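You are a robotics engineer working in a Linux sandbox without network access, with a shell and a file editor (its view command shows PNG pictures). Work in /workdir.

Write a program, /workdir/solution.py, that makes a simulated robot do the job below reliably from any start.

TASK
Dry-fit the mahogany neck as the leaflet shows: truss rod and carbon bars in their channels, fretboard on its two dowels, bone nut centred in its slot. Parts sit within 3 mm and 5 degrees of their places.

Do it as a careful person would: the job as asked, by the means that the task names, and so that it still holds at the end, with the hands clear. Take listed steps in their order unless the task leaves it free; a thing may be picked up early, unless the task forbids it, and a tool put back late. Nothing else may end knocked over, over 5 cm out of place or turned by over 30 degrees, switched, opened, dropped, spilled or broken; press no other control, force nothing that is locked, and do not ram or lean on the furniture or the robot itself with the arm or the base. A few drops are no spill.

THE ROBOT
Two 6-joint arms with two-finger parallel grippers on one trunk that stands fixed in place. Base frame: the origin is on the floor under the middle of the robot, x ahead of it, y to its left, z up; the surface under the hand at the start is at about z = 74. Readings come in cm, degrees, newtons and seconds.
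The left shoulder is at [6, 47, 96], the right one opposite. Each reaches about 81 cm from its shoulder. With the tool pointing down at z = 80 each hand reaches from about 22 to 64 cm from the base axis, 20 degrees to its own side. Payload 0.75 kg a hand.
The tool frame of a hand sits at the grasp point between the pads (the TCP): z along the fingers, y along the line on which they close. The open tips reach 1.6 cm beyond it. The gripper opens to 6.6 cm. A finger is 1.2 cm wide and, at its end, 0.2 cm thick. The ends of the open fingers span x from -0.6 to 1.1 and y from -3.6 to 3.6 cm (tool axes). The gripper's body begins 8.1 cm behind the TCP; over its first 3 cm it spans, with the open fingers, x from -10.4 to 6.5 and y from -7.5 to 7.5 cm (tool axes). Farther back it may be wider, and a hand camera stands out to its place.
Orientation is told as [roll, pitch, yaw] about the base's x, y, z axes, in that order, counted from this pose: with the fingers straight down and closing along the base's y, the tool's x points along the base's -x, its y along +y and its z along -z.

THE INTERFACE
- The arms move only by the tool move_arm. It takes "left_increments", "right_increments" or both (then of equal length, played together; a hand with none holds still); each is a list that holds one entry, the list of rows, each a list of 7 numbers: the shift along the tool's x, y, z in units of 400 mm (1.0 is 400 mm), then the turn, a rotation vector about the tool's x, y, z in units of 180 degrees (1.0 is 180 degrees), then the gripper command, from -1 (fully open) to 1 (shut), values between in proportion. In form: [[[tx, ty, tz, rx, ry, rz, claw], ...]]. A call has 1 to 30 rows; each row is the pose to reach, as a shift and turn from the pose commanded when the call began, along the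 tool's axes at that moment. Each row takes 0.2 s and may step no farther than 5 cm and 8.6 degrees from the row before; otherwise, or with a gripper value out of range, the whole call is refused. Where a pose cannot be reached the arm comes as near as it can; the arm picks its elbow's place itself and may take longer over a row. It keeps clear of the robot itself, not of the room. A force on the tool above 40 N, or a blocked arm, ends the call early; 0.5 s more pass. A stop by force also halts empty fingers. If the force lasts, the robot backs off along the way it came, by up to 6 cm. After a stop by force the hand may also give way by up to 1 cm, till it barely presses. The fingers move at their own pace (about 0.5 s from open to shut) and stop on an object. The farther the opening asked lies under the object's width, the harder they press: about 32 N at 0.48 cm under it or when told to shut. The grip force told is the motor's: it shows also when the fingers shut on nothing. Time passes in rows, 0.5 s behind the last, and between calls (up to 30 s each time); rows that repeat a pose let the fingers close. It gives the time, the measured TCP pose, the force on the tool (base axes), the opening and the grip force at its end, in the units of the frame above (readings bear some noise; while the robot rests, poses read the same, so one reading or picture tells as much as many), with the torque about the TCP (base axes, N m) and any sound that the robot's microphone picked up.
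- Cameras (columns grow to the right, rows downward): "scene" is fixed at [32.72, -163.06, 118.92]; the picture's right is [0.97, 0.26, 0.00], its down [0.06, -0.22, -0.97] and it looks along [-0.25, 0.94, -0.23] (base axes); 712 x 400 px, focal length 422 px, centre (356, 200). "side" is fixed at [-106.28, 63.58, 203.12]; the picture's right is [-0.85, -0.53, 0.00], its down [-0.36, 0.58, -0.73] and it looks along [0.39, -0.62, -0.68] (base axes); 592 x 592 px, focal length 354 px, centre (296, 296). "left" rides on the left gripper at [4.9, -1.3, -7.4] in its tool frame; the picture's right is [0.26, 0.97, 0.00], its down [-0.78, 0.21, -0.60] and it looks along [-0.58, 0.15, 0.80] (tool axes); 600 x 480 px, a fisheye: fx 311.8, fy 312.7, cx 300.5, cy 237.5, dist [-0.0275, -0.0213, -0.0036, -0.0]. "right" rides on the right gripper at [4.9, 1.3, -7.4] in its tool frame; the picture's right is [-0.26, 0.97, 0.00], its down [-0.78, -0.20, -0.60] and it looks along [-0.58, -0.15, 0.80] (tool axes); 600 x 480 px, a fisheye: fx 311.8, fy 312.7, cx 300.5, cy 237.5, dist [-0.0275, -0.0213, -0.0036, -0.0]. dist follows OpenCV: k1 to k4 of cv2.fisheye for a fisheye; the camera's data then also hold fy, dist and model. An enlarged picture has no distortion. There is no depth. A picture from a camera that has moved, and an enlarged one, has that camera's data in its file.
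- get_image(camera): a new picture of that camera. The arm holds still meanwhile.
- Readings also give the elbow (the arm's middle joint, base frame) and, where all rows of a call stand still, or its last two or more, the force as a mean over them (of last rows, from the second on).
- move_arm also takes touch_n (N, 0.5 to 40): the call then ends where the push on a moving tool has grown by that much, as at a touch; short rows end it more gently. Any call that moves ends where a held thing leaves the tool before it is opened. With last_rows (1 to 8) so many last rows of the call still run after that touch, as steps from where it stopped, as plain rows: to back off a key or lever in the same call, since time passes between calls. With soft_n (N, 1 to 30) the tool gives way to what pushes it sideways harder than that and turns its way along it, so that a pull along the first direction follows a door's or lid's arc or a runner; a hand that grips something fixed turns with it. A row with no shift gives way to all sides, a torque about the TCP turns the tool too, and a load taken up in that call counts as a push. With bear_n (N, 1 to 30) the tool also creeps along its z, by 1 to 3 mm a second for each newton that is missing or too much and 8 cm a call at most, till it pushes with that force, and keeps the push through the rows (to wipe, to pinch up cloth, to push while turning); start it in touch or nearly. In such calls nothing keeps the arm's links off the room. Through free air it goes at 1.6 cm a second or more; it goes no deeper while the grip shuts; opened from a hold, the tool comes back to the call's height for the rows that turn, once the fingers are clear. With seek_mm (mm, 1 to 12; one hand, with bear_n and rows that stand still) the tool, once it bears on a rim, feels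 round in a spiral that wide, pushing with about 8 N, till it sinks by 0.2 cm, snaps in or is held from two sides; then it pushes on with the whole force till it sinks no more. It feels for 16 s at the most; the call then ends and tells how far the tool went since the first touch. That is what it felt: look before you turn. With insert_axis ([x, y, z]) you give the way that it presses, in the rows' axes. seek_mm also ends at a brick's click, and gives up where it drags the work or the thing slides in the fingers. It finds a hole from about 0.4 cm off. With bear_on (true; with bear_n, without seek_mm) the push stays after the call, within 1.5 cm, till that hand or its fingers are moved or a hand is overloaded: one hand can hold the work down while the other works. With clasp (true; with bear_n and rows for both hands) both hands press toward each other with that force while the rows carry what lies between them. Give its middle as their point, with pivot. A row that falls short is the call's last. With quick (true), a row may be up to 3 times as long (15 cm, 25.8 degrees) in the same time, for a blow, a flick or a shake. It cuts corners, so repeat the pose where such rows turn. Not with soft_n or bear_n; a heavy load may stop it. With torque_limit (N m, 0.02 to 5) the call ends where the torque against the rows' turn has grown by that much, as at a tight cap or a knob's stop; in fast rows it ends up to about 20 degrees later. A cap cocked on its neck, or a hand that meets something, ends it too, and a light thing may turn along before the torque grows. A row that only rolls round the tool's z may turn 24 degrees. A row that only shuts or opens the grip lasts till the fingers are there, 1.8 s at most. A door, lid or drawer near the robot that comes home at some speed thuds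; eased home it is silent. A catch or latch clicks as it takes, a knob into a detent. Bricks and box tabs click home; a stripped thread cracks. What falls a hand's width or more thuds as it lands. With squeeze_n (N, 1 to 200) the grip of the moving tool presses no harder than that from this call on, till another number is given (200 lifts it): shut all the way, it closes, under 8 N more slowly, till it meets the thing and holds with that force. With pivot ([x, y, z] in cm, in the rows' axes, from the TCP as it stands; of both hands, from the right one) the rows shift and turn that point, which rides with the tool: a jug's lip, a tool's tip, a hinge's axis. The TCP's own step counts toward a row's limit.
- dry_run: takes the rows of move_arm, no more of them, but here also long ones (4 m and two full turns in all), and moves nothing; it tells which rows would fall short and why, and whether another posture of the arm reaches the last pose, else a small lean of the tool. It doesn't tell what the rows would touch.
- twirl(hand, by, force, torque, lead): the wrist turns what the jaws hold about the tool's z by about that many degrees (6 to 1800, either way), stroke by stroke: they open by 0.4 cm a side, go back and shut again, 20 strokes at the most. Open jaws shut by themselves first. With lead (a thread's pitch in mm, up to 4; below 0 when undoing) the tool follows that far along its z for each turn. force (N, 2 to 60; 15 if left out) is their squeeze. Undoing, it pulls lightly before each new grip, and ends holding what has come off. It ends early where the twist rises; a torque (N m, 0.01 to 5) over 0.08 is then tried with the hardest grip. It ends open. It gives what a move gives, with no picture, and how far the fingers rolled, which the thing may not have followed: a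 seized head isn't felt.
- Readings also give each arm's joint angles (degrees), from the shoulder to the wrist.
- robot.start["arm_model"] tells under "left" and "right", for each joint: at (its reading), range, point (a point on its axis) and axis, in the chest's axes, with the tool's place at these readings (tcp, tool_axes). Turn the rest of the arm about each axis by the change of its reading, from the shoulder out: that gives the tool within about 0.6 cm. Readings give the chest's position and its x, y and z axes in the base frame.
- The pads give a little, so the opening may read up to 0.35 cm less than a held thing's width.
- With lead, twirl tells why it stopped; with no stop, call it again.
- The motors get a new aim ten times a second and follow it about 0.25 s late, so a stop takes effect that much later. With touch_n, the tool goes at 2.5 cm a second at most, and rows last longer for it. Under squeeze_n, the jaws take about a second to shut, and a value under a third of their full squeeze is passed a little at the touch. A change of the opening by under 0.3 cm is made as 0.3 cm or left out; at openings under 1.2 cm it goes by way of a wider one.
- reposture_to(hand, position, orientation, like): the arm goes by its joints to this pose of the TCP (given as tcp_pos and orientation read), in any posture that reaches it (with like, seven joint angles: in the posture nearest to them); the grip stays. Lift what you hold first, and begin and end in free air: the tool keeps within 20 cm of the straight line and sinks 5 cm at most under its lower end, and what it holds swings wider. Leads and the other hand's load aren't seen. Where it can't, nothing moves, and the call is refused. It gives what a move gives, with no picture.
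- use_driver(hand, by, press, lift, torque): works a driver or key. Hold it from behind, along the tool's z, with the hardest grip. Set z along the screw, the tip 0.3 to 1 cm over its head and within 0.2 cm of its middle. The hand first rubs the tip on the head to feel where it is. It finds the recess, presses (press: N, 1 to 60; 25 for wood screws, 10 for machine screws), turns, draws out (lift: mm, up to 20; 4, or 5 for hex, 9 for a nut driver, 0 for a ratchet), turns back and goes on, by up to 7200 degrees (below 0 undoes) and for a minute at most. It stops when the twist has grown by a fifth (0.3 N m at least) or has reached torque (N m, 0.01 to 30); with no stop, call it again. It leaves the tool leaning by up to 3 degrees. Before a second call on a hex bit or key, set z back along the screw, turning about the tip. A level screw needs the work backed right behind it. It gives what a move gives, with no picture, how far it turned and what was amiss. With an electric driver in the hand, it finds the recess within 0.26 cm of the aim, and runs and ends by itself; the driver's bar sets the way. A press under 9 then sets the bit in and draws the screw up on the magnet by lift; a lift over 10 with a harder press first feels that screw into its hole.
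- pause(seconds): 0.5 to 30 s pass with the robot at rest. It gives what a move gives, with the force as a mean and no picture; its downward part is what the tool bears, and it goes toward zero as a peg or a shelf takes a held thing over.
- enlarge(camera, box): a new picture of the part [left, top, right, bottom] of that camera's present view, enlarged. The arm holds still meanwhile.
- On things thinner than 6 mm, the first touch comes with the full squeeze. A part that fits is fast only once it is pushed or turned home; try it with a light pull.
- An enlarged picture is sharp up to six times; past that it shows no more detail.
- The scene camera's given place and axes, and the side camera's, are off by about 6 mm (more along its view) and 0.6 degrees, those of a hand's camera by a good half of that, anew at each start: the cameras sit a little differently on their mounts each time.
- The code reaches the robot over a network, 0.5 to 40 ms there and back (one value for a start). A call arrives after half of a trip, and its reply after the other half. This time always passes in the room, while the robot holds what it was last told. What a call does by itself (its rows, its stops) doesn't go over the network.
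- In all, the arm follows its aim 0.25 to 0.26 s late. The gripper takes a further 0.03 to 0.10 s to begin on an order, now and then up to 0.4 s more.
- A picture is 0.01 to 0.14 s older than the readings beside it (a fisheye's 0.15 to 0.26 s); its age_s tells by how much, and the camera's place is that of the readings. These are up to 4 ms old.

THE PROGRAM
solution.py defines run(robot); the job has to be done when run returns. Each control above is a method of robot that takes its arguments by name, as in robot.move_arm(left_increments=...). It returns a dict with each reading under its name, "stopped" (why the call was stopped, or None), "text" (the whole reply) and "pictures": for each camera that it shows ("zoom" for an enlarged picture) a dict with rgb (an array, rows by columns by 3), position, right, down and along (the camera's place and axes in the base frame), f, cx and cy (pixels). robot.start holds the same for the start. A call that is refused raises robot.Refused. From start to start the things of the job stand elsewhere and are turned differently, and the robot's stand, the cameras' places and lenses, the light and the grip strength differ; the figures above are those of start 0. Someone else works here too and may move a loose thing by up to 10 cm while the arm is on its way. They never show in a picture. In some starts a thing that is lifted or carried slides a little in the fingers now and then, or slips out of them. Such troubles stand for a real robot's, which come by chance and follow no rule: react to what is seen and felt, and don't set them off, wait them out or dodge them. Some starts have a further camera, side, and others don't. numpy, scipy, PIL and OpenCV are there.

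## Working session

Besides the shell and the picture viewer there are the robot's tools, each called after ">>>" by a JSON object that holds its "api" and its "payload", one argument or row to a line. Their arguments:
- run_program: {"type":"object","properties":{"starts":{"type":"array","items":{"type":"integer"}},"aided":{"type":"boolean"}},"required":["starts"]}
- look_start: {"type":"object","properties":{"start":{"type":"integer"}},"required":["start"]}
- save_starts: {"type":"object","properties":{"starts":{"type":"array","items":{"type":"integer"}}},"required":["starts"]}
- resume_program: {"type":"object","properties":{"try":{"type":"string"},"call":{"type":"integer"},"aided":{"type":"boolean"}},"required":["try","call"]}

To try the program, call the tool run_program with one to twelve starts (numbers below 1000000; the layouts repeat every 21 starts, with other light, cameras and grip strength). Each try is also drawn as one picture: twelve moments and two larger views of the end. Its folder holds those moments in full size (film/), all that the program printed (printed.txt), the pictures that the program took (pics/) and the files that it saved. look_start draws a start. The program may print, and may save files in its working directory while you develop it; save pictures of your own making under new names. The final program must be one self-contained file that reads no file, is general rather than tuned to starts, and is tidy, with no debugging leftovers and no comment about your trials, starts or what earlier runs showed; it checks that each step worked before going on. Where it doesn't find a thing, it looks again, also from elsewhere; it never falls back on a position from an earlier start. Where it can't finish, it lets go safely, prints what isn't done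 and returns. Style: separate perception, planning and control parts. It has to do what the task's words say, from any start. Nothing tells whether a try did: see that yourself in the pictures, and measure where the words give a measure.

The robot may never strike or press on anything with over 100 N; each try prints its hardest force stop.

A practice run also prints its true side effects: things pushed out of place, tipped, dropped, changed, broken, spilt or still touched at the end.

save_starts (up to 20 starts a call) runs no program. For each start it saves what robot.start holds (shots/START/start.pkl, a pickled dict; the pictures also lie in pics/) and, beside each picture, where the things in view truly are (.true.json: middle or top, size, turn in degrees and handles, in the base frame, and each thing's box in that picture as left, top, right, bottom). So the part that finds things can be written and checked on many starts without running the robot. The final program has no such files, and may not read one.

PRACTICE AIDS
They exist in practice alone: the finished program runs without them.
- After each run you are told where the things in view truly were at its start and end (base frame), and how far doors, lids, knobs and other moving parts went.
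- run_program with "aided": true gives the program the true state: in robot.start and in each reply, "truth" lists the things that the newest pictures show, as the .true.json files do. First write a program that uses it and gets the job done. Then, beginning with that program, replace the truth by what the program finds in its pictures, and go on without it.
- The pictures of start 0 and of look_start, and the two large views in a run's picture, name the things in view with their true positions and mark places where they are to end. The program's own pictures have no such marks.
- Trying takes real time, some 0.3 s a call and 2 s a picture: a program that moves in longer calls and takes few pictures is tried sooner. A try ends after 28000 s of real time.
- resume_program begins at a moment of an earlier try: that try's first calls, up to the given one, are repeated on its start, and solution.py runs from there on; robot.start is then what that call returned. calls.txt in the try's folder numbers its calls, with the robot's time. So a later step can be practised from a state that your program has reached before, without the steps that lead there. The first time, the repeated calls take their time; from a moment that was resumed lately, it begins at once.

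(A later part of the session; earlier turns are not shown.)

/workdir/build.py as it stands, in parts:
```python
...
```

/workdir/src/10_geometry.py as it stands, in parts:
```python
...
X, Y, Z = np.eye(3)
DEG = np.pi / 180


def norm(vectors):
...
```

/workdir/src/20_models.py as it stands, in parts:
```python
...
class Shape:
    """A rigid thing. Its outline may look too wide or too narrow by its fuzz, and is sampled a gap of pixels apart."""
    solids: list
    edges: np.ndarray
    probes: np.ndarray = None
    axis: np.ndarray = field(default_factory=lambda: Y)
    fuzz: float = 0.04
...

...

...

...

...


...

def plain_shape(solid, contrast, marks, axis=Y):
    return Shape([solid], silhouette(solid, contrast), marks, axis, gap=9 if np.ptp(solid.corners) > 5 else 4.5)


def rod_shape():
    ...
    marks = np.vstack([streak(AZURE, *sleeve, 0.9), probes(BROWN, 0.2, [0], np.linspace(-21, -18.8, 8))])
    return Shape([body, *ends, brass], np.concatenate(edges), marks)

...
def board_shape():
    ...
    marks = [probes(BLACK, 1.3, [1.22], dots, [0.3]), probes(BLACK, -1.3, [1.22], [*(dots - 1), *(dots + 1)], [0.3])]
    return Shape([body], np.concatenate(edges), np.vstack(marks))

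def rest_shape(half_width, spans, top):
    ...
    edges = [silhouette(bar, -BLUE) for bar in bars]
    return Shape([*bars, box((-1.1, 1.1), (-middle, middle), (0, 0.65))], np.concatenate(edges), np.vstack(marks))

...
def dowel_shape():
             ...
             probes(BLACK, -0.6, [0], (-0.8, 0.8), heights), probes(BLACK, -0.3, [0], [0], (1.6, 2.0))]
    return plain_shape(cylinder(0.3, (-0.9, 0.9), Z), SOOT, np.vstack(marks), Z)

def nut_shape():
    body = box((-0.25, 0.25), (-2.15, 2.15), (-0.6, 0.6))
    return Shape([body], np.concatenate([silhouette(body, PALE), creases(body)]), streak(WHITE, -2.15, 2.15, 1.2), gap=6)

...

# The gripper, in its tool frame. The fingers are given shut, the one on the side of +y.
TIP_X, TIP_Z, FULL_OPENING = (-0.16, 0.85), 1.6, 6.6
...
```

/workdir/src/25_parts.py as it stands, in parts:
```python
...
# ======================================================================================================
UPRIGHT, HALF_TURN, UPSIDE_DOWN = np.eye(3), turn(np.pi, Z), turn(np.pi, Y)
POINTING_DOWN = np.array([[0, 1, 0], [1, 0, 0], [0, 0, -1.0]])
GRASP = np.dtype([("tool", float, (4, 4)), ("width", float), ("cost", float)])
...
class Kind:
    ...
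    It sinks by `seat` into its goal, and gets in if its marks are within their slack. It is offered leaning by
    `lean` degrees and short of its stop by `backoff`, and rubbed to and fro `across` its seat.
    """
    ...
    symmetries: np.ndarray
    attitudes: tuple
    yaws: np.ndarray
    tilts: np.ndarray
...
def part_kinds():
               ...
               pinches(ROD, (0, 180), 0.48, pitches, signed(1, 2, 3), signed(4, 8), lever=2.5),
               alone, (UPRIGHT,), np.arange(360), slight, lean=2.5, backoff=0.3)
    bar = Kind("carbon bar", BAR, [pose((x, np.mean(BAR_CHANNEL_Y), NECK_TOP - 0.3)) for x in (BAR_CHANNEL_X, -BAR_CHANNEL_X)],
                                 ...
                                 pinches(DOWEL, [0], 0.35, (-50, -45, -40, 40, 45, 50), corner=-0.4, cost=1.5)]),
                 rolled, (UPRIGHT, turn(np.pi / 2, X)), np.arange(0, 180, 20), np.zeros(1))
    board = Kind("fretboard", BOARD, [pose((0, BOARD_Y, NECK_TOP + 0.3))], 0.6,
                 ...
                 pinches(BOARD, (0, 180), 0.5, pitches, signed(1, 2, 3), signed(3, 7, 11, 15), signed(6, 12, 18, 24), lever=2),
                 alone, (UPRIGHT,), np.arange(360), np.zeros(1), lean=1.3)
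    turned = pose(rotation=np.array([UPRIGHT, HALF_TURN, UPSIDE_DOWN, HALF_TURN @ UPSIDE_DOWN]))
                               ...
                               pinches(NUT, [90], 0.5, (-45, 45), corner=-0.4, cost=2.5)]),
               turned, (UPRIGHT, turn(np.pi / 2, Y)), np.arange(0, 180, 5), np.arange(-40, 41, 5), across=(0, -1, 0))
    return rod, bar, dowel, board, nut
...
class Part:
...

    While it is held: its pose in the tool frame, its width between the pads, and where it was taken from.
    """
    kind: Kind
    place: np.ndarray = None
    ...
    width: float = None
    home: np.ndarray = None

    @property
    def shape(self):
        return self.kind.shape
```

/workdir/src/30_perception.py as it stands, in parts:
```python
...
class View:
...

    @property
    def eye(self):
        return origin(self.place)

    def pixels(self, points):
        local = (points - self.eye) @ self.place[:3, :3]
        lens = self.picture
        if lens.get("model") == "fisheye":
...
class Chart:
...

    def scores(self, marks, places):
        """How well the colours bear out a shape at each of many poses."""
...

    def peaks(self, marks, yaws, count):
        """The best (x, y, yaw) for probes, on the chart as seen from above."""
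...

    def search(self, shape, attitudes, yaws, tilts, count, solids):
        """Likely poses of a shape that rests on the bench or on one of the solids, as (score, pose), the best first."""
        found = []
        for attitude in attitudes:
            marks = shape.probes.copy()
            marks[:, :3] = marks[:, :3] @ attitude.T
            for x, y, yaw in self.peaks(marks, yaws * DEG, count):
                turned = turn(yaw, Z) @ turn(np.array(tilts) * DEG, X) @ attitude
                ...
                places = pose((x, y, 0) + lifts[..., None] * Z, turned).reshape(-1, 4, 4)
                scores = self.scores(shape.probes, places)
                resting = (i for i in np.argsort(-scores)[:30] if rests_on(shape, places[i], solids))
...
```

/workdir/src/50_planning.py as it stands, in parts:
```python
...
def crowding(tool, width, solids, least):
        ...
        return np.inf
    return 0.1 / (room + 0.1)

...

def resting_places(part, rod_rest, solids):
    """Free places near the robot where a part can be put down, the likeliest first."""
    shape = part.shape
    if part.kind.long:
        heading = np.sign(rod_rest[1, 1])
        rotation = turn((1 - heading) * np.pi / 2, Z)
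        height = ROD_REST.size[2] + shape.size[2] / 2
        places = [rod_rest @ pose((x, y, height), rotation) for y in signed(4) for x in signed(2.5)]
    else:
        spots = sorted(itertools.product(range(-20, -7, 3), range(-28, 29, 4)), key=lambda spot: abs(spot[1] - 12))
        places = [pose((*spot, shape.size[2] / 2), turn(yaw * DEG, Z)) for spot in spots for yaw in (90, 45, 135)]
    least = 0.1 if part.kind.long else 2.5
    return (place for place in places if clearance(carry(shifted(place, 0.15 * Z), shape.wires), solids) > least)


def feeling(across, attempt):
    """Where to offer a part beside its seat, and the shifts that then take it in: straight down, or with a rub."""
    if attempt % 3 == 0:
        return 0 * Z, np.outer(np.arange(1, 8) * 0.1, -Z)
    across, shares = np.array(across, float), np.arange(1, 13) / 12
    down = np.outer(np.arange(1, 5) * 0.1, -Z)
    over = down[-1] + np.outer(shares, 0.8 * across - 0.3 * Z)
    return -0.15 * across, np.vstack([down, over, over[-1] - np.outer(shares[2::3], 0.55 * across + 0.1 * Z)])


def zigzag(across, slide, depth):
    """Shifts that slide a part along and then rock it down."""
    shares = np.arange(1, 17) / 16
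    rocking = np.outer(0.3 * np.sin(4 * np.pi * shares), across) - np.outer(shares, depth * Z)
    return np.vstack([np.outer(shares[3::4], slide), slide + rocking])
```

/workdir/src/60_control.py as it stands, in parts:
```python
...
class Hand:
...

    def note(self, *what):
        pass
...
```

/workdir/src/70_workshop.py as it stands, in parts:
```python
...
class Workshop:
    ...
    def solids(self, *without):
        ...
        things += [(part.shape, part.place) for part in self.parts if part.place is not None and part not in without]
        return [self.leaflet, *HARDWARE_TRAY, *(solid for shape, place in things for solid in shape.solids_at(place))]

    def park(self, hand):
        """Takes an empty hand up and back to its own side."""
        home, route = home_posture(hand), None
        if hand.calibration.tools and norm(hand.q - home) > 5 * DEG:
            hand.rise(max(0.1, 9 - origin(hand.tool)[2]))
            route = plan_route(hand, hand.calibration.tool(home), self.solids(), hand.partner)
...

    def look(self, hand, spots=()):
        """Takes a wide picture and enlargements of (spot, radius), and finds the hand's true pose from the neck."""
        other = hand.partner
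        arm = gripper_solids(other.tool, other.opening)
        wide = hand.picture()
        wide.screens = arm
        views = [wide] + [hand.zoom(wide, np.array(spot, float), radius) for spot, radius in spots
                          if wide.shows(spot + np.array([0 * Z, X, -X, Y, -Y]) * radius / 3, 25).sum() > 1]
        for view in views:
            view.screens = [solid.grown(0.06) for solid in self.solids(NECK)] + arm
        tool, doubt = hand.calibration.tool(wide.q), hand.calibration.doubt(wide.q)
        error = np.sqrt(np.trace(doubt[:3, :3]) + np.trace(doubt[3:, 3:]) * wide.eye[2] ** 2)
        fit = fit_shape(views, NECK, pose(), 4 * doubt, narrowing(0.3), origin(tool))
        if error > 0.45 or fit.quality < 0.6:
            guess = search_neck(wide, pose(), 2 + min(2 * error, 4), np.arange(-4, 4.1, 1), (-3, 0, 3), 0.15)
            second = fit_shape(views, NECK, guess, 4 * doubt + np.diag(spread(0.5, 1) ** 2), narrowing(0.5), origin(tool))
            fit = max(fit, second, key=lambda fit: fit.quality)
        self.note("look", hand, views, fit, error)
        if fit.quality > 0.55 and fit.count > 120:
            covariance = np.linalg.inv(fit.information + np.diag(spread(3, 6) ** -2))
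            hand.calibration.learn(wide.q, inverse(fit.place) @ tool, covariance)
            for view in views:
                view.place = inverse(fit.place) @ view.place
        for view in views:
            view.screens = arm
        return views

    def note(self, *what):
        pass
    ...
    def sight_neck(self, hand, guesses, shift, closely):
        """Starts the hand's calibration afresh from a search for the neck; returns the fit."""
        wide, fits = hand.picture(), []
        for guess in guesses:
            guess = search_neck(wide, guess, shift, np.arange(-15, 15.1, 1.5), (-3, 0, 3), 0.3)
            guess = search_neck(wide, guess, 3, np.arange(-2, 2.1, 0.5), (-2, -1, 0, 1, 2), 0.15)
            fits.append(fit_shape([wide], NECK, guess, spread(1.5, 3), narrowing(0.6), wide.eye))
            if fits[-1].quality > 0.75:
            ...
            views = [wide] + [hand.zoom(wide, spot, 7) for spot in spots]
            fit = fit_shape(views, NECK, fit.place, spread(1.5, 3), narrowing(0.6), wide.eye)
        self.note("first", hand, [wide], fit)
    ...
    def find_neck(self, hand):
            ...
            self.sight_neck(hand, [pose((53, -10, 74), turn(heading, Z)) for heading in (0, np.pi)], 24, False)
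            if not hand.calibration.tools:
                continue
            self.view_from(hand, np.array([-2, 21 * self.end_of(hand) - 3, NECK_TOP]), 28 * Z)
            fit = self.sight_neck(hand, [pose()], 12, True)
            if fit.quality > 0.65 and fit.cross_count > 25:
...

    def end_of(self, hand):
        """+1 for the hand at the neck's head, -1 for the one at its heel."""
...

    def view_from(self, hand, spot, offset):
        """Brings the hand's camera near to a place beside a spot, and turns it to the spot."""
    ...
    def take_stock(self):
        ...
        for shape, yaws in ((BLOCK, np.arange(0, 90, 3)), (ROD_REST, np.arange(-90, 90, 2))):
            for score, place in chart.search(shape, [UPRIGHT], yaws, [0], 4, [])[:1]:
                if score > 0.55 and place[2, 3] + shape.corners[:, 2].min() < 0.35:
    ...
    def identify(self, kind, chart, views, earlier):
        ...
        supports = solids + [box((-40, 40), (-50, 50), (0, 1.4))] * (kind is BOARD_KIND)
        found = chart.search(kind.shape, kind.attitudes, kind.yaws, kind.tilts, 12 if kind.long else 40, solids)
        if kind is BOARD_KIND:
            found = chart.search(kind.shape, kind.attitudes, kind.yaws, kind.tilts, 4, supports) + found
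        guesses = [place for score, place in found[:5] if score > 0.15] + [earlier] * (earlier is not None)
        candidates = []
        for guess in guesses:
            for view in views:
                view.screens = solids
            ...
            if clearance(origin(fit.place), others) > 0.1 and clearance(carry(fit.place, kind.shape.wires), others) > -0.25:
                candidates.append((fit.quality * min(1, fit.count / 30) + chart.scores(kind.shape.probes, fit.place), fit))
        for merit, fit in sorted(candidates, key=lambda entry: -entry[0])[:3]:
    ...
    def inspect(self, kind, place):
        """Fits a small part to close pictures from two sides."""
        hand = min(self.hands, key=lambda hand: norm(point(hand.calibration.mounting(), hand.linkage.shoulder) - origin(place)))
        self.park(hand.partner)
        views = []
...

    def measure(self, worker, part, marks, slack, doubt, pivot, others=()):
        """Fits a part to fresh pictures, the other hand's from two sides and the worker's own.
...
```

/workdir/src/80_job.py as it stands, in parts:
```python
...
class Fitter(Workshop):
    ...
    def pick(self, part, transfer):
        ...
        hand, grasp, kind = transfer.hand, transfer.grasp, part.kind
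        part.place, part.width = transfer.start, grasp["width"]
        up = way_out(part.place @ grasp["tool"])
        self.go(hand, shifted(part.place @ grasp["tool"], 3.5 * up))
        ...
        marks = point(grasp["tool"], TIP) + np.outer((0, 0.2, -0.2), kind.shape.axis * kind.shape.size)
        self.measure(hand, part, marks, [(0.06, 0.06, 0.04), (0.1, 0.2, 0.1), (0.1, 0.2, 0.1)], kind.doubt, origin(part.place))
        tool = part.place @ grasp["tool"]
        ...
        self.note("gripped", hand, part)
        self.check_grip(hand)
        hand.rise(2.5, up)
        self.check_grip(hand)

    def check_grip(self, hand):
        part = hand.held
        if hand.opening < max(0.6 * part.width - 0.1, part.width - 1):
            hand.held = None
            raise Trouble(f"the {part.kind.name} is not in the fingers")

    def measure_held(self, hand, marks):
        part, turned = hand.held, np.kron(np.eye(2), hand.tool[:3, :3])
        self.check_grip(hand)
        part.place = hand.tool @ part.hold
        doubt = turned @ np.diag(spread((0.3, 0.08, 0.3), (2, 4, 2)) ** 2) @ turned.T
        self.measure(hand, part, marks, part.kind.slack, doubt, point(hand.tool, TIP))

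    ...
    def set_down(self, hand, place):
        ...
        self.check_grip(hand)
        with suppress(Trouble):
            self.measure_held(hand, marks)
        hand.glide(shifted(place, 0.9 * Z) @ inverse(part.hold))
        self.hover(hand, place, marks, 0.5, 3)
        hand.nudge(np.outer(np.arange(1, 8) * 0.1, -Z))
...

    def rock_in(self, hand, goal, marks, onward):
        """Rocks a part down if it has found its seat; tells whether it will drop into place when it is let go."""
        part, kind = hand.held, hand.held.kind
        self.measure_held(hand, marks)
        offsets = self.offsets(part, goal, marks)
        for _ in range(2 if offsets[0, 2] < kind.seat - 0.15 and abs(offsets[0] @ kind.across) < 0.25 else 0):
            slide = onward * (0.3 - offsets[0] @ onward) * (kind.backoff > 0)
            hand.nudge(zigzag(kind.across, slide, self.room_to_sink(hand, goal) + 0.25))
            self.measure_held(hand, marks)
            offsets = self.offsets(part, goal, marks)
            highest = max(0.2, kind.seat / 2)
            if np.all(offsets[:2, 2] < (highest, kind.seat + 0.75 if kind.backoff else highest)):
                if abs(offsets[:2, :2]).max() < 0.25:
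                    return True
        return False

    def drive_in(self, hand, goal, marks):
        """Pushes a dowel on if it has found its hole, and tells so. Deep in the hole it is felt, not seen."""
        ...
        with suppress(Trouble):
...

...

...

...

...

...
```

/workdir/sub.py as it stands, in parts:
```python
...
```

View /workdir/v/a.png

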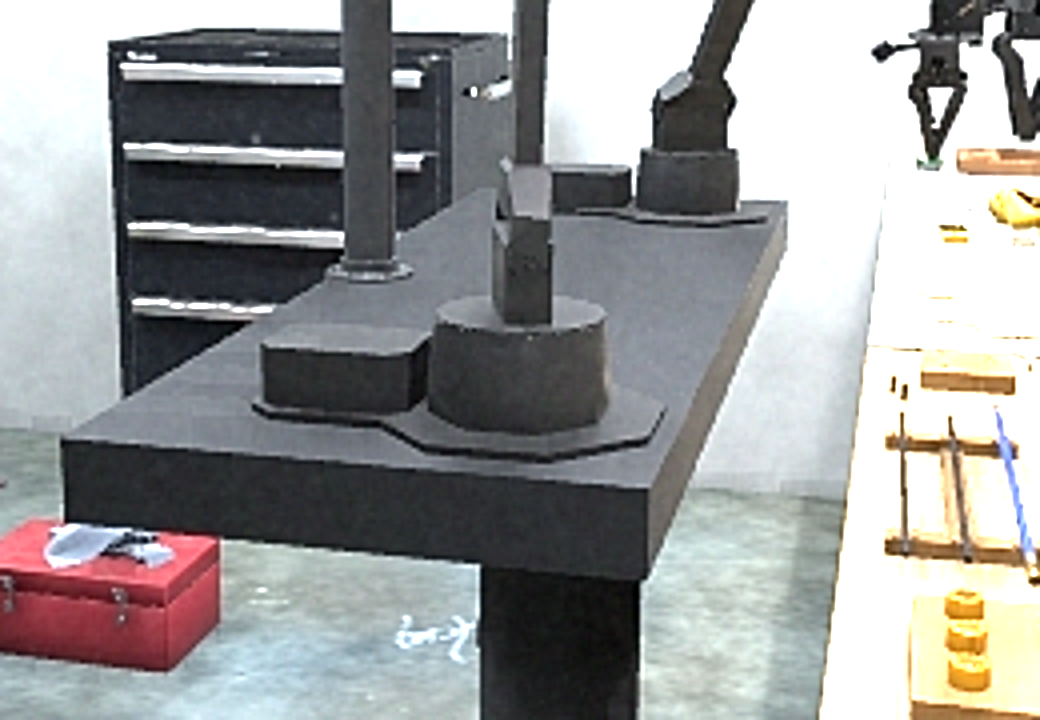

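```bash
cd /workdir; cp -r src src_bak_025; cat > /tmp/e1.py <<'EOF'
import sys;sys.path.insert(0,'/workdir')
from sub import *
# ---- models
sub('20','''    """A rigid thing. Its outline may look too wide or too narrow by its fuzz, and is sampled a gap of pixels apart."""
    solids: list
    edges: np.ndarray
    probes: np.ndarray = None
''','''    """A rigid thing, with its stances: each way in which it can lie, and the probes for it as it lies so.

    Its outline may look too wide or too narrow by its fuzz, and is sampled a gap of pixels apart.
    """
    solids: list
    edges: np.ndarray
    stances: list = ()
''')
sub('20','''def plain_shape(solid, contrast, marks, axis=Y):
    return Shape([solid], silhouette(solid, contrast), marks, axis, gap=9 if np.ptp(solid.corners) > 5 else 4.5)
''','''def plain_shape(solid, contrast, marks):
    return Shape([solid], silhouette(solid, contrast), [(UPRIGHT, marks)])
''')
sub('20','Shape([body, *ends, brass], np.concatenate(edges), marks)','Shape([body, *ends, brass], np.concatenate(edges), [(UPRIGHT, marks)])')
sub('20','Shape([body], np.concatenate(edges), np.vstack(marks))','Shape([body], np.concatenate(edges), [(UPRIGHT, np.vstack(marks))])')
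sub('20','''    return Shape([*bars, box((-1.1, 1.1), (-middle, middle), (0, 0.65))], np.concatenate(edges), np.vstack(marks))''','''    spine = box((-1.1, 1.1), (-middle, middle), (0, 0.65))
    return Shape([*bars, spine], np.concatenate(edges), [(UPRIGHT, np.vstack(marks))])''')
sub('20','''    return plain_shape(cylinder(0.3, (-0.9, 0.9), Z), SOOT, np.vstack(marks), Z)''','''    body = Solid(np.vstack([cylinder(0.3, (-0.825, 0.825), Z).corners, cylinder(0.225, (-0.9, 0.9), Z).corners]))
    stances = [(UPRIGHT, np.vstack(marks)), (turn(np.pi / 2, X), streak(BLACK, -0.9, 0.9, 0.9))]
    return Shape([body], silhouette(body, SOOT), stances, Z, gap=4.5)''')
sub('20','''    return Shape([body], np.concatenate([silhouette(body, PALE), creases(body)]), streak(WHITE, -2.15, 2.15, 1.2), gap=6)''','''    stances = [(attitude, streak(WHITE, -2.15, 2.15, 1.2)) for attitude in (UPRIGHT, turn(np.pi / 2, Y))]
    return Shape([body], np.concatenate([silhouette(body, PALE), creases(body)]), stances, gap=6)''')
sub('20','''# The gripper, in its tool frame.''','''# The robot's own deck, in the base frame.
DECK = box((-30, 16.5), (-62, 62), (75, 84.5))

# The gripper, in its tool frame.''')
sub('25','''UPRIGHT, HALF_TURN, UPSIDE_DOWN = np.eye(3), turn(np.pi, Z), turn(np.pi, Y)
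''','')
sub('10','''DEG = np.pi / 180
''','''DEG = np.pi / 180
UPRIGHT, HALF_TURN, UPSIDE_DOWN = np.eye(3), np.diag([-1.0, -1, 1]), np.diag([-1.0, 1, -1])
''')
sub('25','    attitudes: tuple\n','')
sub('25','alone, (UPRIGHT,), ','alone, ',3)
sub('25','rolled, (UPRIGHT, turn(np.pi / 2, X)), np.arange(0, 180, 20), np.zeros(1))','rolled, np.arange(0, 180, 20), np.zeros(1), across=(0, 0, 0))')
sub('25','turned, (UPRIGHT, turn(np.pi / 2, Y)), ','turned, ')
sub('25','np.zeros(1), lean=1.3)','np.zeros(1), lean=1.3, across=(0, 0, 0))')
sub('25','''short of its stop by `backoff`, and rubbed to and fro `across` its seat.''','''short of its stop by `backoff`. It is rocked `across` its groove, or in circles if it has none.''')
sub('25','''    @property
    def slips(self):''','''    @property
    def looseness(self):
        """How far off a guess of its pose in the fingers may be, in the tool's axes."""
        return spread((0.3, 0.08, 0.3), (2, 4, 2)) / (1 if self.long else 2)

    @property
    def slips(self):''')
# ---- perception
cut('30','    def scores(self, marks, places):','    def peaks(','''    def scores(self, stance, places):
        """How well the colours bear out a shape in one of its stances, at each of many poses."""
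        attitude, marks = stance
        cells = (carry(places, marks[:, :3] @ attitude) - self.LOW) / (self.CELL, self.CELL, self.LEVEL) - (0.5, 0.5, 0)
        index = [cells[..., 2].clip(0), cells[..., 0], cells[..., 1], np.broadcast_to(marks[:, 3], cells.shape[:-1])]
        return map_coordinates(self.shares, index, order=1) @ marks[:, 4]

    def score(self, shape, place):
        """The best score at a pose, or just above it for a shape that is sunk into the neck."""
        return max(self.scores(stance, shifted(place, np.outer((0, 0.5), Z))).max() for stance in shape.stances)

''')
sub('30','def search(self, shape, attitudes, yaws, tilts, count, solids):','def search(self, shape, yaws, tilts, count, solids):')
sub('30','''        for attitude in attitudes:
            marks = shape.probes.copy()
            marks[:, :3] = marks[:, :3] @ attitude.T
''','''        for attitude, marks in shape.stances:
''')
sub('30','scores = self.scores(shape.probes, places)','scores = self.scores((attitude, marks), places)')
# ---- planning
cut('50','def resting_places(',None,'''def resting_places(part, rod_rest, solids):
    """Free places near the robot where a part can be put down, the likeliest first."""
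    shape, places = part.shape, []
    if not part.kind.long:
        spots = sorted(itertools.product(range(-20, -7, 3), range(-28, 29, 4)), key=lambda spot: abs(spot[1] - 12))
        places = [pose((*spot, shape.size[2] / 2), turn(yaw * DEG, Z)) for spot in spots for yaw in (90, 45, 135)]
    elif rod_rest is not None:
        rotation = UPRIGHT if rod_rest[1, 1] > 0 else HALF_TURN
        height = ROD_REST.size[2] + shape.size[2] / 2
        places = [rod_rest @ pose((x, y, height), rotation) for y in signed(4) for x in signed(2.5)]
    least = 0.1 if part.kind.long else 2.5
    return (place for place in places if clearance(carry(shifted(place, 0.15 * Z), shape.wires), solids) > least)


def easiest_pose(hand, place, solids):
    """Of the held part's equivalent poses at a place, the one that suits the hand best; None if none does."""
    part = hand.held
    places = place @ part.kind.symmetries
    tools = places @ inverse(part.hold)
    costs = strain(hand.calibration.joints(tools)) + [crowding(tool, part.width, solids, -0.3) for tool in tools]
    return places[costs.argmin()] if np.isfinite(costs.min()) else None


def wiggle(across, depth, radius=0.3):
    """Shifts that rock a part down in a way that dies out: to and fro across a groove, or else in circles."""
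    shares = np.arange(1, 25) / 24
    sway = turn(6 * np.pi * shares, Z) @ X * (np.abs(across) if any(across) else 1)
    return radius * sway * np.minimum(1, np.minimum(6 * shares, 3 * (1 - shares)))[:, None] - np.outer(shares, depth * Z)


def feeling(across, attempt):
    """Where to offer a part beside its seat, and the shifts that then take it in: down, with a wiggle or with a rub."""
    down = np.outer(np.arange(1, 5) * 0.1, -Z)
    if not any(across):
        return 0 * Z, np.vstack([down[:3], down[2] + wiggle(across, 0.35, 0.3 + 0.06 * (attempt % 3))])
    if attempt % 3 == 0:
        return 0 * Z, np.outer(np.arange(1, 8) * 0.1, -Z)
    across, shares = np.array(across, float), np.arange(1, 13) / 12
    over = down[-1] + np.outer(shares, 0.8 * across - 0.3 * Z)
    return -0.15 * across, np.vstack([down, over, over[-1] - np.outer(shares[2::3], 0.55 * across + 0.1 * Z)])
''')
sub('50','return 0.1 / (room + 0.1)','return 0.1 / (max(room, 0) + 0.1)')
# ---- workshop
sub('70','''        return [self.leaflet, *HARDWARE_TRAY, *(solid for shape, place in things for solid in shape.solids_at(place))]''','''        deck = DECK.at(self.hands[0].calibration.mounting())
        return [self.leaflet, deck, *HARDWARE_TRAY, *(solid for shape, place in things for solid in shape.solids_at(place))]''')
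cut('70','    def look(self','    def note(','''    def look(self, hand, spots=()):
        """Takes a wide picture and enlargements of (spot, radius), and finds the hand's true pose from the neck."""
        other = hand.partner
        arm = gripper_solids(other.tool, other.opening)
        wide = hand.picture()
        wide.screens = arm
        views = [wide] + [hand.zoom(wide, np.array(spot, float), radius) for spot, radius in spots
                          if wide.shows(spot + np.array([0 * Z, X, -X, Y, -Y]) * radius / 3, 25).sum() > 1]
        for view in views:
            view.screens = [solid.grown(0.06) for solid in self.solids(NECK)] + arm
            view.fingers += [finger.at(inverse(view.place) @ other.tool) for finger in finger_solids(other.opening)]
        tool, doubt = hand.calibration.tool(wide.q), hand.calibration.doubt(wide.q)
        error = np.sqrt(np.trace(doubt[:3, :3]) + np.trace(doubt[3:, 3:]) * wide.eye[2] ** 2)
        fit = fit_shape(views, NECK, pose(), 4 * doubt, narrowing(0.3), origin(tool))
        if error > 0.45 or fit.quality < 0.6:
            guess = search_neck(wide, pose(), 2 + min(2 * error, 4), np.arange(-4, 4.1, 1), (-3, 0, 3), 0.15)
            second = fit_shape(views, NECK, guess, 4 * doubt + np.diag(spread(0.5, 1) ** 2), narrowing(0.5), origin(tool))
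            fit = max(fit, second, key=lambda fit: fit.quality)
        self.note("look", hand, views, fit, error)
        correction = pose()
        if fit.quality > 0.55 and fit.count > 120:
            correction, doubt = inverse(fit.place), np.linalg.inv(fit.information / 12 + np.linalg.inv(doubt))
            hand.calibration.learn(wide.q, correction @ tool, np.linalg.inv(fit.information + np.diag(spread(3, 6) ** -2)))
        for view in views:
            view.place, view.doubt, view.screens = correction @ view.place, repivoted(doubt, -origin(tool)), arm
        return views

''')
sub('70','''        wide, fits = hand.picture(), []
''','''        wide, fits = hand.picture(), []
        fitted = [solid.grown(0.1) for part in self.parts if part.goal is not None for solid in part.shape.solids_at(part.goal)]
        shape = Shape(NECK.solids + fitted, NECK.edges, fuzz=NECK.fuzz)
''')
sub('70','fit_shape([wide], NECK, guess, spread(1.5, 3)','fit_shape([wide], shape, guess, spread(1.5, 3)')
sub('70','fit = fit_shape(views, NECK, fit.place, spread(1.5, 3)','fit = fit_shape(views, shape, fit.place, spread(1.5, 3)')
sub('70','''            self.view_from(hand, np.array([-2, 21 * self.end_of(hand) - 3, NECK_TOP]), 28 * Z)
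''','''            self.view_from(hand, self.landmark(hand), 28 * Z)
''')
sub('70','''    def end_of(self, hand):''','''    def knows_neck(self, hand):
        """Tells whether the neck is where the hand's calibration has it."""
        if not hand.calibration.tools:
            return False
        self.view_from(hand, self.landmark(hand), 28 * Z)
        wide = hand.picture()
        wide.screens = [solid.grown(0.06) for solid in self.solids(NECK)]
        fit = fit_shape([wide], NECK, pose(), spread(0.4, 0.6), narrowing(0.5), wide.eye)
        self.note("first", hand, [wide], fit)
        return fit.quality > 0.6 and norm(point(fit.place, self.landmark(hand)) - self.landmark(hand)) < 0.4

    def landmark(self, hand):
        return np.array([-2, 21 * self.end_of(hand) - 3, NECK_TOP])

    def end_of(self, hand):''')
sub('70','''            if not hand.calibration.tools:
                self.find_neck(hand)
            mirror''','''            if not self.knows_neck(hand):
                self.find_neck(hand)
            mirror''')
sub('70','chart.search(shape, [UPRIGHT], yaws, [0], 4, [])','chart.search(shape, yaws, [0], 4, [])')
sub('70','kind.shape, kind.attitudes, ','kind.shape, ',2)
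sub('70','''        guesses = [place for score, place in found[:5] if score > 0.15] + [earlier] * (earlier is not None)
''','''        guesses = [place for score, place in found[:5] if score > 0.15]
        if earlier is not None:
            guesses += [earlier, *(goal for goal in kind.goals if norm(origin(goal) - origin(earlier)) < 2.5)]
''')
sub('70','chart.scores(kind.shape.probes, fit.place)','chart.score(kind.shape, fit.place)')
cut('70','    def measure(self',None,'''    def pictures_of(self, worker, part, marks, slack, to_grip):
        """Fresh views of a part, the other hand's from two sides and the worker's own.

        For a part that is to be gripped, they are placed by the worker's hand rather than by the neck.
        """
        kind, observer, looks = part.kind, worker.partner, []
        spots = [(spot, 3.5) for spot in carry(part.place, marks[:2 if kind.long else 1])]
        observer.grip(FULL_OPENING)
        for tools in best_viewpoints(observer, worker, kind.shape, part.place, marks, slack, self.solids(part)):
            with suppress(Trouble):
                self.go(observer, *tools)
                observer.rest()
                looks += [(worker.q, view) for view in self.look(observer, spots)]
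        views = self.look(worker, spots + [(point(worker.tool, TIP), 3.5)] * kind.long)
        for then, view in looks:
            if worker.held is part:
                view.place = worker.tool @ inverse(worker.calibration.tool(then)) @ view.place
            view.doubt = view.doubt + to_grip * views[0].doubt
        for view in views if to_grip else ():
            view.place, view.doubt = worker.calibration.tool(view.q) @ worker.mount, np.zeros((6, 6))
        views += [view for _, view in looks]
        for view in views:
            view.screens = view.screens + self.solids(part)
        return views

    def measure(self, worker, part, marks, slack, doubt, pivot, others=(), to_grip=False):
        """Fits a part to fresh pictures: where it is thought to be, at the other poses, and where it may have slid to."""
        kind, held = part.kind, worker.held is part
        views = self.pictures_of(worker, part, marks, slack, to_grip)
        if held:
            part.place = worker.tool @ part.hold
        fit = max((fit_shape(views, kind.shape, place, doubt, narrowing(0.5), pivot) for place in (part.place, *others)),
                  key=lambda fit: fit.merit)
        needed = fit.merit + 0.25 * abs(fit.merit) + 5
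        for twist in kind.slips if held and fit.quality < 0.7 else ():
            slid = fit_shape(views, kind.shape, worker.tool @ twisted(part.hold, twist, TIP), doubt, narrowing(0.5), pivot)
            if slid.merit > max(needed, fit.merit):
                fit = slid
            if fit.quality > 0.85:
                break
        self.note("measure", worker, views, fit, part)
        if fit.quality < 0.5 or fit.count < 15:
            raise Trouble(f"the {kind.name} is not where it should be")
        part.place = fit.place
        if held:
            part.hold = inverse(worker.tool) @ part.place
''')
# ---- job
sub('80','''        self.measure(hand, part, marks, [(0.06, 0.06, 0.04), (0.1, 0.2, 0.1), (0.1, 0.2, 0.1)], kind.doubt, origin(part.place))''','''        slack = [(0.06, 0.06, 0.04), (0.1, 0.2, 0.1), (0.1, 0.2, 0.1)]
        self.measure(hand, part, marks, slack, kind.doubt, origin(part.place), to_grip=True)''')
sub('80','''        doubt = turned @ np.diag(spread((0.3, 0.08, 0.3), (2, 4, 2)) ** 2) @ turned.T
''','''        doubt = turned @ np.diag(part.kind.looseness ** 2) @ turned.T
''')
sub('80','''        part = hand.held
        for _ in range(3):
            hand.glide(shifted(place, 0.7 * Z) @ inverse(part.hold))
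            self.hover(hand, place, marks, 0.35, 3)
''','''        part = hand.held
        height = 0.35 if part.kind.long else 0.7
        for _ in range(3):
            hand.glide(shifted(place, (height + 0.35) * Z) @ inverse(part.hold))
            self.hover(hand, place, marks, height, 3)
''')
sub('80','''        self.check_grip(hand)
        with suppress(Trouble):
            self.measure_held(hand, marks)
        hand.glide(shifted(place, 0.9''','''        with suppress(Trouble):
            self.measure_held(hand, marks)
        self.check_grip(hand)
        hand.glide(shifted(place, 0.9''')
cut('80','    def check_grip(','    def measure_held','''    def check_grip(self, hand):
        part = hand.held
        if not part or hand.opening < max(0.6 * part.width - 0.1, part.width - 1):
            hand.held = None
            raise Trouble(f"the {hand.side} hand has lost its part")

''')
sub('80','''        part, turned = hand.held, np.kron(np.eye(2), hand.tool[:3, :3])
        self.check_grip(hand)
''','''        self.check_grip(hand)
        part, turned = hand.held, np.kron(np.eye(2), hand.tool[:3, :3])
''')
cut('80','    def rock_in(','    def seat(','''    def rock_in(self, hand, goal, marks, onward):
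        """Rocks a part down if it has found its groove; tells whether it will drop into place when it is let go."""
        part, kind = hand.held, hand.held.kind
        self.measure_held(hand, marks)
        offsets = self.offsets(part, goal, marks)
        for _ in range(2 if offsets[0, 2] < kind.seat - 0.15 and abs(offsets[0] @ kind.across) < 0.25 else 0):
            slide = onward * (0.3 - offsets[0] @ onward) * (kind.backoff > 0)
            depth = self.room_to_sink(hand, goal) + 0.25
            hand.nudge(np.vstack([np.linspace(0, slide, 5)[1:], slide + wiggle(kind.across, depth)]))
            self.measure_held(hand, marks)
            offsets = self.offsets(part, goal, marks)
            highest = max(0.2, kind.seat / 2)
            if np.all(offsets[:2, 2] < (highest, kind.seat + 0.75 if kind.backoff else highest)):
                if abs(offsets[:2, :2]).max() < 0.25:
                    return True
        return False

    def wiggle_in(self, hand, goal):
        """Wiggles a dowel down while it gives way, and tells whether it is well in its hole. That is felt, not seen."""
        part, last = hand.held, np.inf
        for _ in range(5):
            part.place = hand.tool @ part.hold
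            height = origin(part.place)[2] - origin(goal)[2]
            self.note("felt", _l(origin(part.place) - origin(goal)))
            room = self.room_to_sink(hand, goal)
            if height > min(part.kind.seat - 0.15, last - 0.03) or room < 0.05:
                break
            hand.nudge(wiggle(part.kind.across, min(0.4, room + 0.1)))
            last = height
        return height < part.kind.seat - 0.4

    def thread_on(self, hand, goal, marks):
        """Steers the fretboard down once one of its holes is on a dowel; tells whether both have got there."""
        part, kind = hand.held, hand.held.kind
        for last in (False, False, False, True):
            self.measure_held(hand, marks)
            offsets = self.offsets(part, goal, marks)[:2]
            threaded = (offsets[:, 2] < kind.seat - 0.15) & (norm(offsets[:, :2]) < 0.25)
            if threaded.all() and offsets[:, 2].max() < kind.seat / 2:
                return True
            if last or not threaded.any():
                return False
            slide = -X * offsets[~threaded, 0].sum() / 2
            depth = self.room_to_sink(hand, goal) + 0.1
            hand.nudge(np.vstack([np.linspace(0, slide, 3)[1:], slide + wiggle(kind.across, depth)]))

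''')
sub('80','''            if self.drive_in(hand, goal, marks) if kind is DOWEL_KIND else self.rock_in(hand, goal, marks, onward):
                return self.release(hand)
            hand.rise(kind.seat + 0.8)
''','''            if (self.wiggle_in(hand, goal) if kind is DOWEL_KIND else
                    self.thread_on(hand, goal, marks) if kind is BOARD_KIND else self.rock_in(hand, goal, marks, onward)):
                return self.release(hand)
            hand.nudge(wiggle(kind.across, -1.0, 0.15)[1::2])
            hand.rise(kind.seat)
''')
cut('80','    def press(','    def free_goals(','''    def press(self, part, mark, depth):
        """Wiggles a part down by some depth with shut fingers, above one of its marks."""
        spot = point(part.place, (*(0.9 * mark[:2]), 0)) + Z * part.shape.size[2] / 2
        hand, tool = plan_press(self.hands, spot, self.solids(part))
        self.go(hand, shifted(tool, 3 * Z))
        hand.grip(0)
        self.look(hand)
        tips = np.array([(x, 0, TIP_Z) for x in TIP_X])
        hand.glide(shifted(tool, Z))
        hand.settle(tips, carry(tool, tips) + 0.25 * Z, np.full(tips.shape, 0.07))
        down = np.outer(np.arange(1, 5) * 0.1, -Z)
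        hand.nudge(np.vstack([down, down[-1] + wiggle(part.kind.across, depth, 0.45)]))
        self.note("pressed", _l(origin(hand.tool) - origin(tool)))
        hand.rise(3.5)
        hand.grip(2)
        return hand

    def confirm(self, hand, part, goal):
        """Looks whether a part that was let go sits at its goal, and presses it home if it stands proud."""
        kind = part.kind
        for extra in (0, 0.3, 0.1, 0.7, None):
            marks, last, part.place = self.marks(hand, kind, goal), part.place, goal
            hand.busy = True
            self.measure(hand, part, marks, kind.slack, kind.doubt, origin(goal), [last])
            hand.busy = False
            offsets = self.offsets(part, goal, marks)
            if abs(offsets).max() < self.TOLERANCE:
                part.goal = goal
                return
            if extra is None or abs(offsets[:, :2]).max() > 0.45:
                break
            hand = self.press(part, marks[offsets[:2, 2].argmax()], min(offsets[:2, 2].max(), 0.6) + extra)
        raise Trouble(f"the {kind.name} is not seated")

''')
sub('80','''        options = [(self.plan(part, part.place, goal), part)''','''        for part, goal in itertools.product((part for part in loose if part.kind is kind), goals):
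            goal = part.nearest(goal)
            if part.engages(goal):
                part.trials += 1
                return self.confirm(self.stand_by(part), part, goal)
        options = [(self.plan(part, part.place, goal), part)''')
sub('80','''    def free_goals(self, kind):''','''    def stand_by(self, part):
        """Brings the hand that is nearer to a part to where it sees it."""
        hand = self.nearer_hand(origin(part.place))
        self.view_from(hand, origin(part.place), np.array([-10, 0, 20]))
        return hand

    def free_goals(self, kind):''')
sub('70','''        hand = min(self.hands, key=lambda hand: norm(point(hand.calibration.mounting(), hand.linkage.shoulder) - origin(place)))
''','''        hand = self.nearer_hand(origin(place))
''')
sub('70','''    def view_from(self''','''    def nearer_hand(self, spot):
        return min(self.hands, key=lambda hand: norm(point(hand.calibration.mounting(), hand.linkage.shoulder) - spot))

    def view_from(self''')
sub('25','''    home: np.ndarray = None

    @property
    def shape(self):
        return self.kind.shape
''','''    home: np.ndarray = None
    trials: int = 0

    @property
    def shape(self):
        return self.kind.shape

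    def nearest(self, goal):
        """Of the poses that are equivalent to a goal, the one that is most like its own."""
        goals = goal @ self.kind.symmetries
        return goals[norm(twist_between(self.place, goals, origin(goal))[:, 3:]).argmin()]

    def engages(self, goal):
        """Tells whether it is partly in its seat, and so should be pressed rather than taken out.

        A dowel is never taken out again: when it sticks, the neck comes up with it.
        """
        offsets = carry(self.place, self.kind.marks) - carry(goal, self.kind.marks)
        sunk = offsets[:, 2].min() < self.kind.seat - 0.12 and abs(offsets[:, :2]).max() < 0.45
        return sunk and (self.trials % 2 == 0 or self.kind is DOWEL_KIND)
''')
sub('25','''    While it is held: its pose in the tool frame, its width between the pads, and where it was taken from.
''','''    While it is held: its pose in the tool frame, its width between the pads, and where it was taken from.
    Its trials count how often it was found in its seat after a setback.
''')
cut('80','    def put_back(','    def let_go(','''    def put_back(self, hand):
        """Frees a hand: its part goes back to where it was, or else to any free place."""
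        part = hand.held
        solids = self.solids(part)
        places = (easiest_pose(hand, place, solids)
                  for place in (part.home, *resting_places(part, self.stands.get(ROD_REST), solids)))
        with suppress(Trouble):
            hand.rest()
            self.check_grip(hand)
            for place in itertools.islice((place for place in places if place is not None), 5):
                with suppress(Trouble):
                    hand.rise(1.5)
                    return self.set_down(hand, place)
                self.check_grip(hand)
            hand.push(12, 8)
            self.release(hand)

''')
sub('80','''            if hand.held:
                self.put_back(hand)
            if hand.held:
                self.release(hand)
            hand.busy = False
''','''            if hand.held:
                self.put_back(hand)
            hand.held, hand.busy = None, False
''')
sub('80','''        part.place, part.width = transfer.start, grasp["width"]
''','''        part.place, part.width, part.trials = transfer.start, grasp["width"], 0
''')
sub('25','return sunk and (self.trials % 2 == 0 or self.kind is DOWEL_KIND)','return sunk and (self.trials == 0 or self.kind is DOWEL_KIND)')
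sub('70','''        home, route = home_posture(hand), None
''','''        home, route = home_posture(hand), None
        hand.grip(max(hand.opening + 0.3, 1.6) if hand.claw > 0.9 else FULL_OPENING * (1 - hand.claw) / 2)
''') if 0 else None
EOF
python3 /tmp/e1.py && for s in 3 5; do timeout 100 python3 mock.py $s quiet | tail -22 | cut -c1-190; done
```

```text
[  1 c0 0s] plan truss rod right cost 0.3 tip [0 0 -0.02] z [0 0 -1] y [-1 0 0] q [33 26 114 0 40 -64] [21 35 95 0 51 -69] to (0.00 -10.50 2.65) y-0.0
[  2 c0 2s] plan carbon bar right cost 0.5 tip [0 0 -0.04] z [0 0 -1] y [-1 0 0] q [36 22 123 0 35 -61] [24 34 96 0 50 -66] to (-1.15 -8.56 2.80) y-0.0
[  3 c0 4s] plan carbon bar right cost 0.5 tip [0 0 -0.04] z [0 0 -1] y [-1 0 0] q [40 18 131 0 32 -57] [23 37 90 0 53 -67] to (1.15 -8.56 2.80) y-0.0
[  4 c0 6s] plan dowel right cost 0.6 tip [0 0.17 0.33] z [0 0.17 -0.98] y [1 0 0] q [57 60 48 -7 64 -140] [-8 34 95 11 56 56] to (1.25 -29.21 2.80) y20.0
[  5 c0 7s] felt [0 0 0.7]
[  6 c0 7s] felt [0 0 0.3]
[  7 c0 7s] felt [0 0 -0.01]
[  8 c0 7s] plan dowel right cost 1.2 tip [0 -0.22 0.43] z [0 -0.5 -0.87] y [1 0 0] q [46 58 56 -13 37 24] [50 47 74 -34 43 72] to (1.25 13.15 2.80) y90.0
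[  9 c0 8s] felt [0 0 0.7]
[ 10 c0 8s] felt [0 0 0.3]
[ 11 c0 8s] felt [0 0 0.08]
[ 12 c0 8s] plan fretboard right cost 0.4 tip [0 0 -0.2] z [0 0 -1] y [1 0 0] q [16 57 53 0 70 103] [23 35 93 0 52 113] to (0.00 -8.54 3.40) y-0.0
[ 13 c0 10s] plan nut right cost 1.4 tip [0 -0.44 0.45] z [0 -0.5 -0.87] y [1 0 0] q [72 56 61 -19 36 36] [53 49 70 -33 47 73] to (0.00 15.28 3.40) y90.0
All parts are seated.
MOCK 3 calls 292 pics 270 t 705 seated [1, 1, 1, 1, 1, 1, 1]
[  1 c0 0s] plan truss rod right cost 0.4 tip [0 0 -0.02] z [0 0 -1] y [1 0 0] q [30 44 78 0 58 123] [22 54 56 0 70 112] to (0.00 -10.50 2.65) y-0.0
[  2 c0 2s] plan carbon bar right cost 0.5 tip [0 0 -0.04] z [0 0 -1] y [1 0 0] q [36 34 99 0 47 129] [24 54 57 0 69 114] to (-1.15 -8.56 2.80) y-0.0
[  3 c0 3s] plan carbon bar right cost 0.7 tip [0 -2 -0.04] z [0 0 -1] y [1 0 0] q [30 37 93 0 50 123] [21 57 50 0 73 111] to (1.15 -8.56 2.80) y-0.0
[  4 c0 5s] plan dowel right cost 2.0 tip [0 -0.2 0.46] z [0 -0.62 -0.79] y [1 0 0] q [48 65 47 4 31 -6] [-11 43 87 51 48 -105] to (1.25 -29.21 2.80) y150.0
[  5 c0 6s] felt [0 0 0.7]
[  6 c0 6s] felt [0 0 0.3]
[  7 c0 6s] felt [0 0 0.11]
[  8 c0 6s] plan dowel left cost 2.1 tip [0 -0.18 0.48] z [0 -0.71 -0.71] y [1 0 0] q [-23 38 110 -63 52 137] [-41 65 45 -15 26 20] to (1.25 13.15 2.80) y40.0
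[  9 c0 7s] felt [0 0 0.7]
[ 10 c0 7s] felt [0 0 0.3]
[ 11 c0 7s] felt [0 0 0.11]
[ 12 c0 8s] plan fretboard right cost 5.8 tip [0.13 0.33 0.02] z [0.32 0.65 -0.69] y [-0.91 0.41 -0.05] q [12 68 44 50 48 -83] [21 33 121 113 30 -149] to (-12.30 -6.00 1.90) y-3.0
[ 13 c0 9s] plan nut right cost 1.7 tip [0 -1.97 0.37] z [0 -0.34 -0.94] y [1 0 0] q [29 44 91 72 38 -112] [58 48 76 -23 48 72] to (-20.00 12.00 0.60) y90.0
[ 14 c0 10s] plan fretboard right cost 0.4 tip [0 0 -0.2] z [0 0 -1] y [1 0 0] q [32 39 89 0 52 125] [24 56 52 0 72 114] to (0.00 -8.54 3.40) y-0.0
[ 15 c0 12s] plan nut left cost 3.2 tip [-0.02 -0.44 0.54] z [0.05 0.71 -0.71] y [1 0 0.07] q [-72 55 72 59 50 68] [-52 67 41 45 48 102] to (0.00 15.28 3.40) y-90.0
All parts are seated.
MOCK 5 calls 334 pics 293 t 789 seated [1, 1, 1, 1, 1, 1, 1]
```

```bash
cd /workdir; python3 build.py dev
```

```text
(no output)
```

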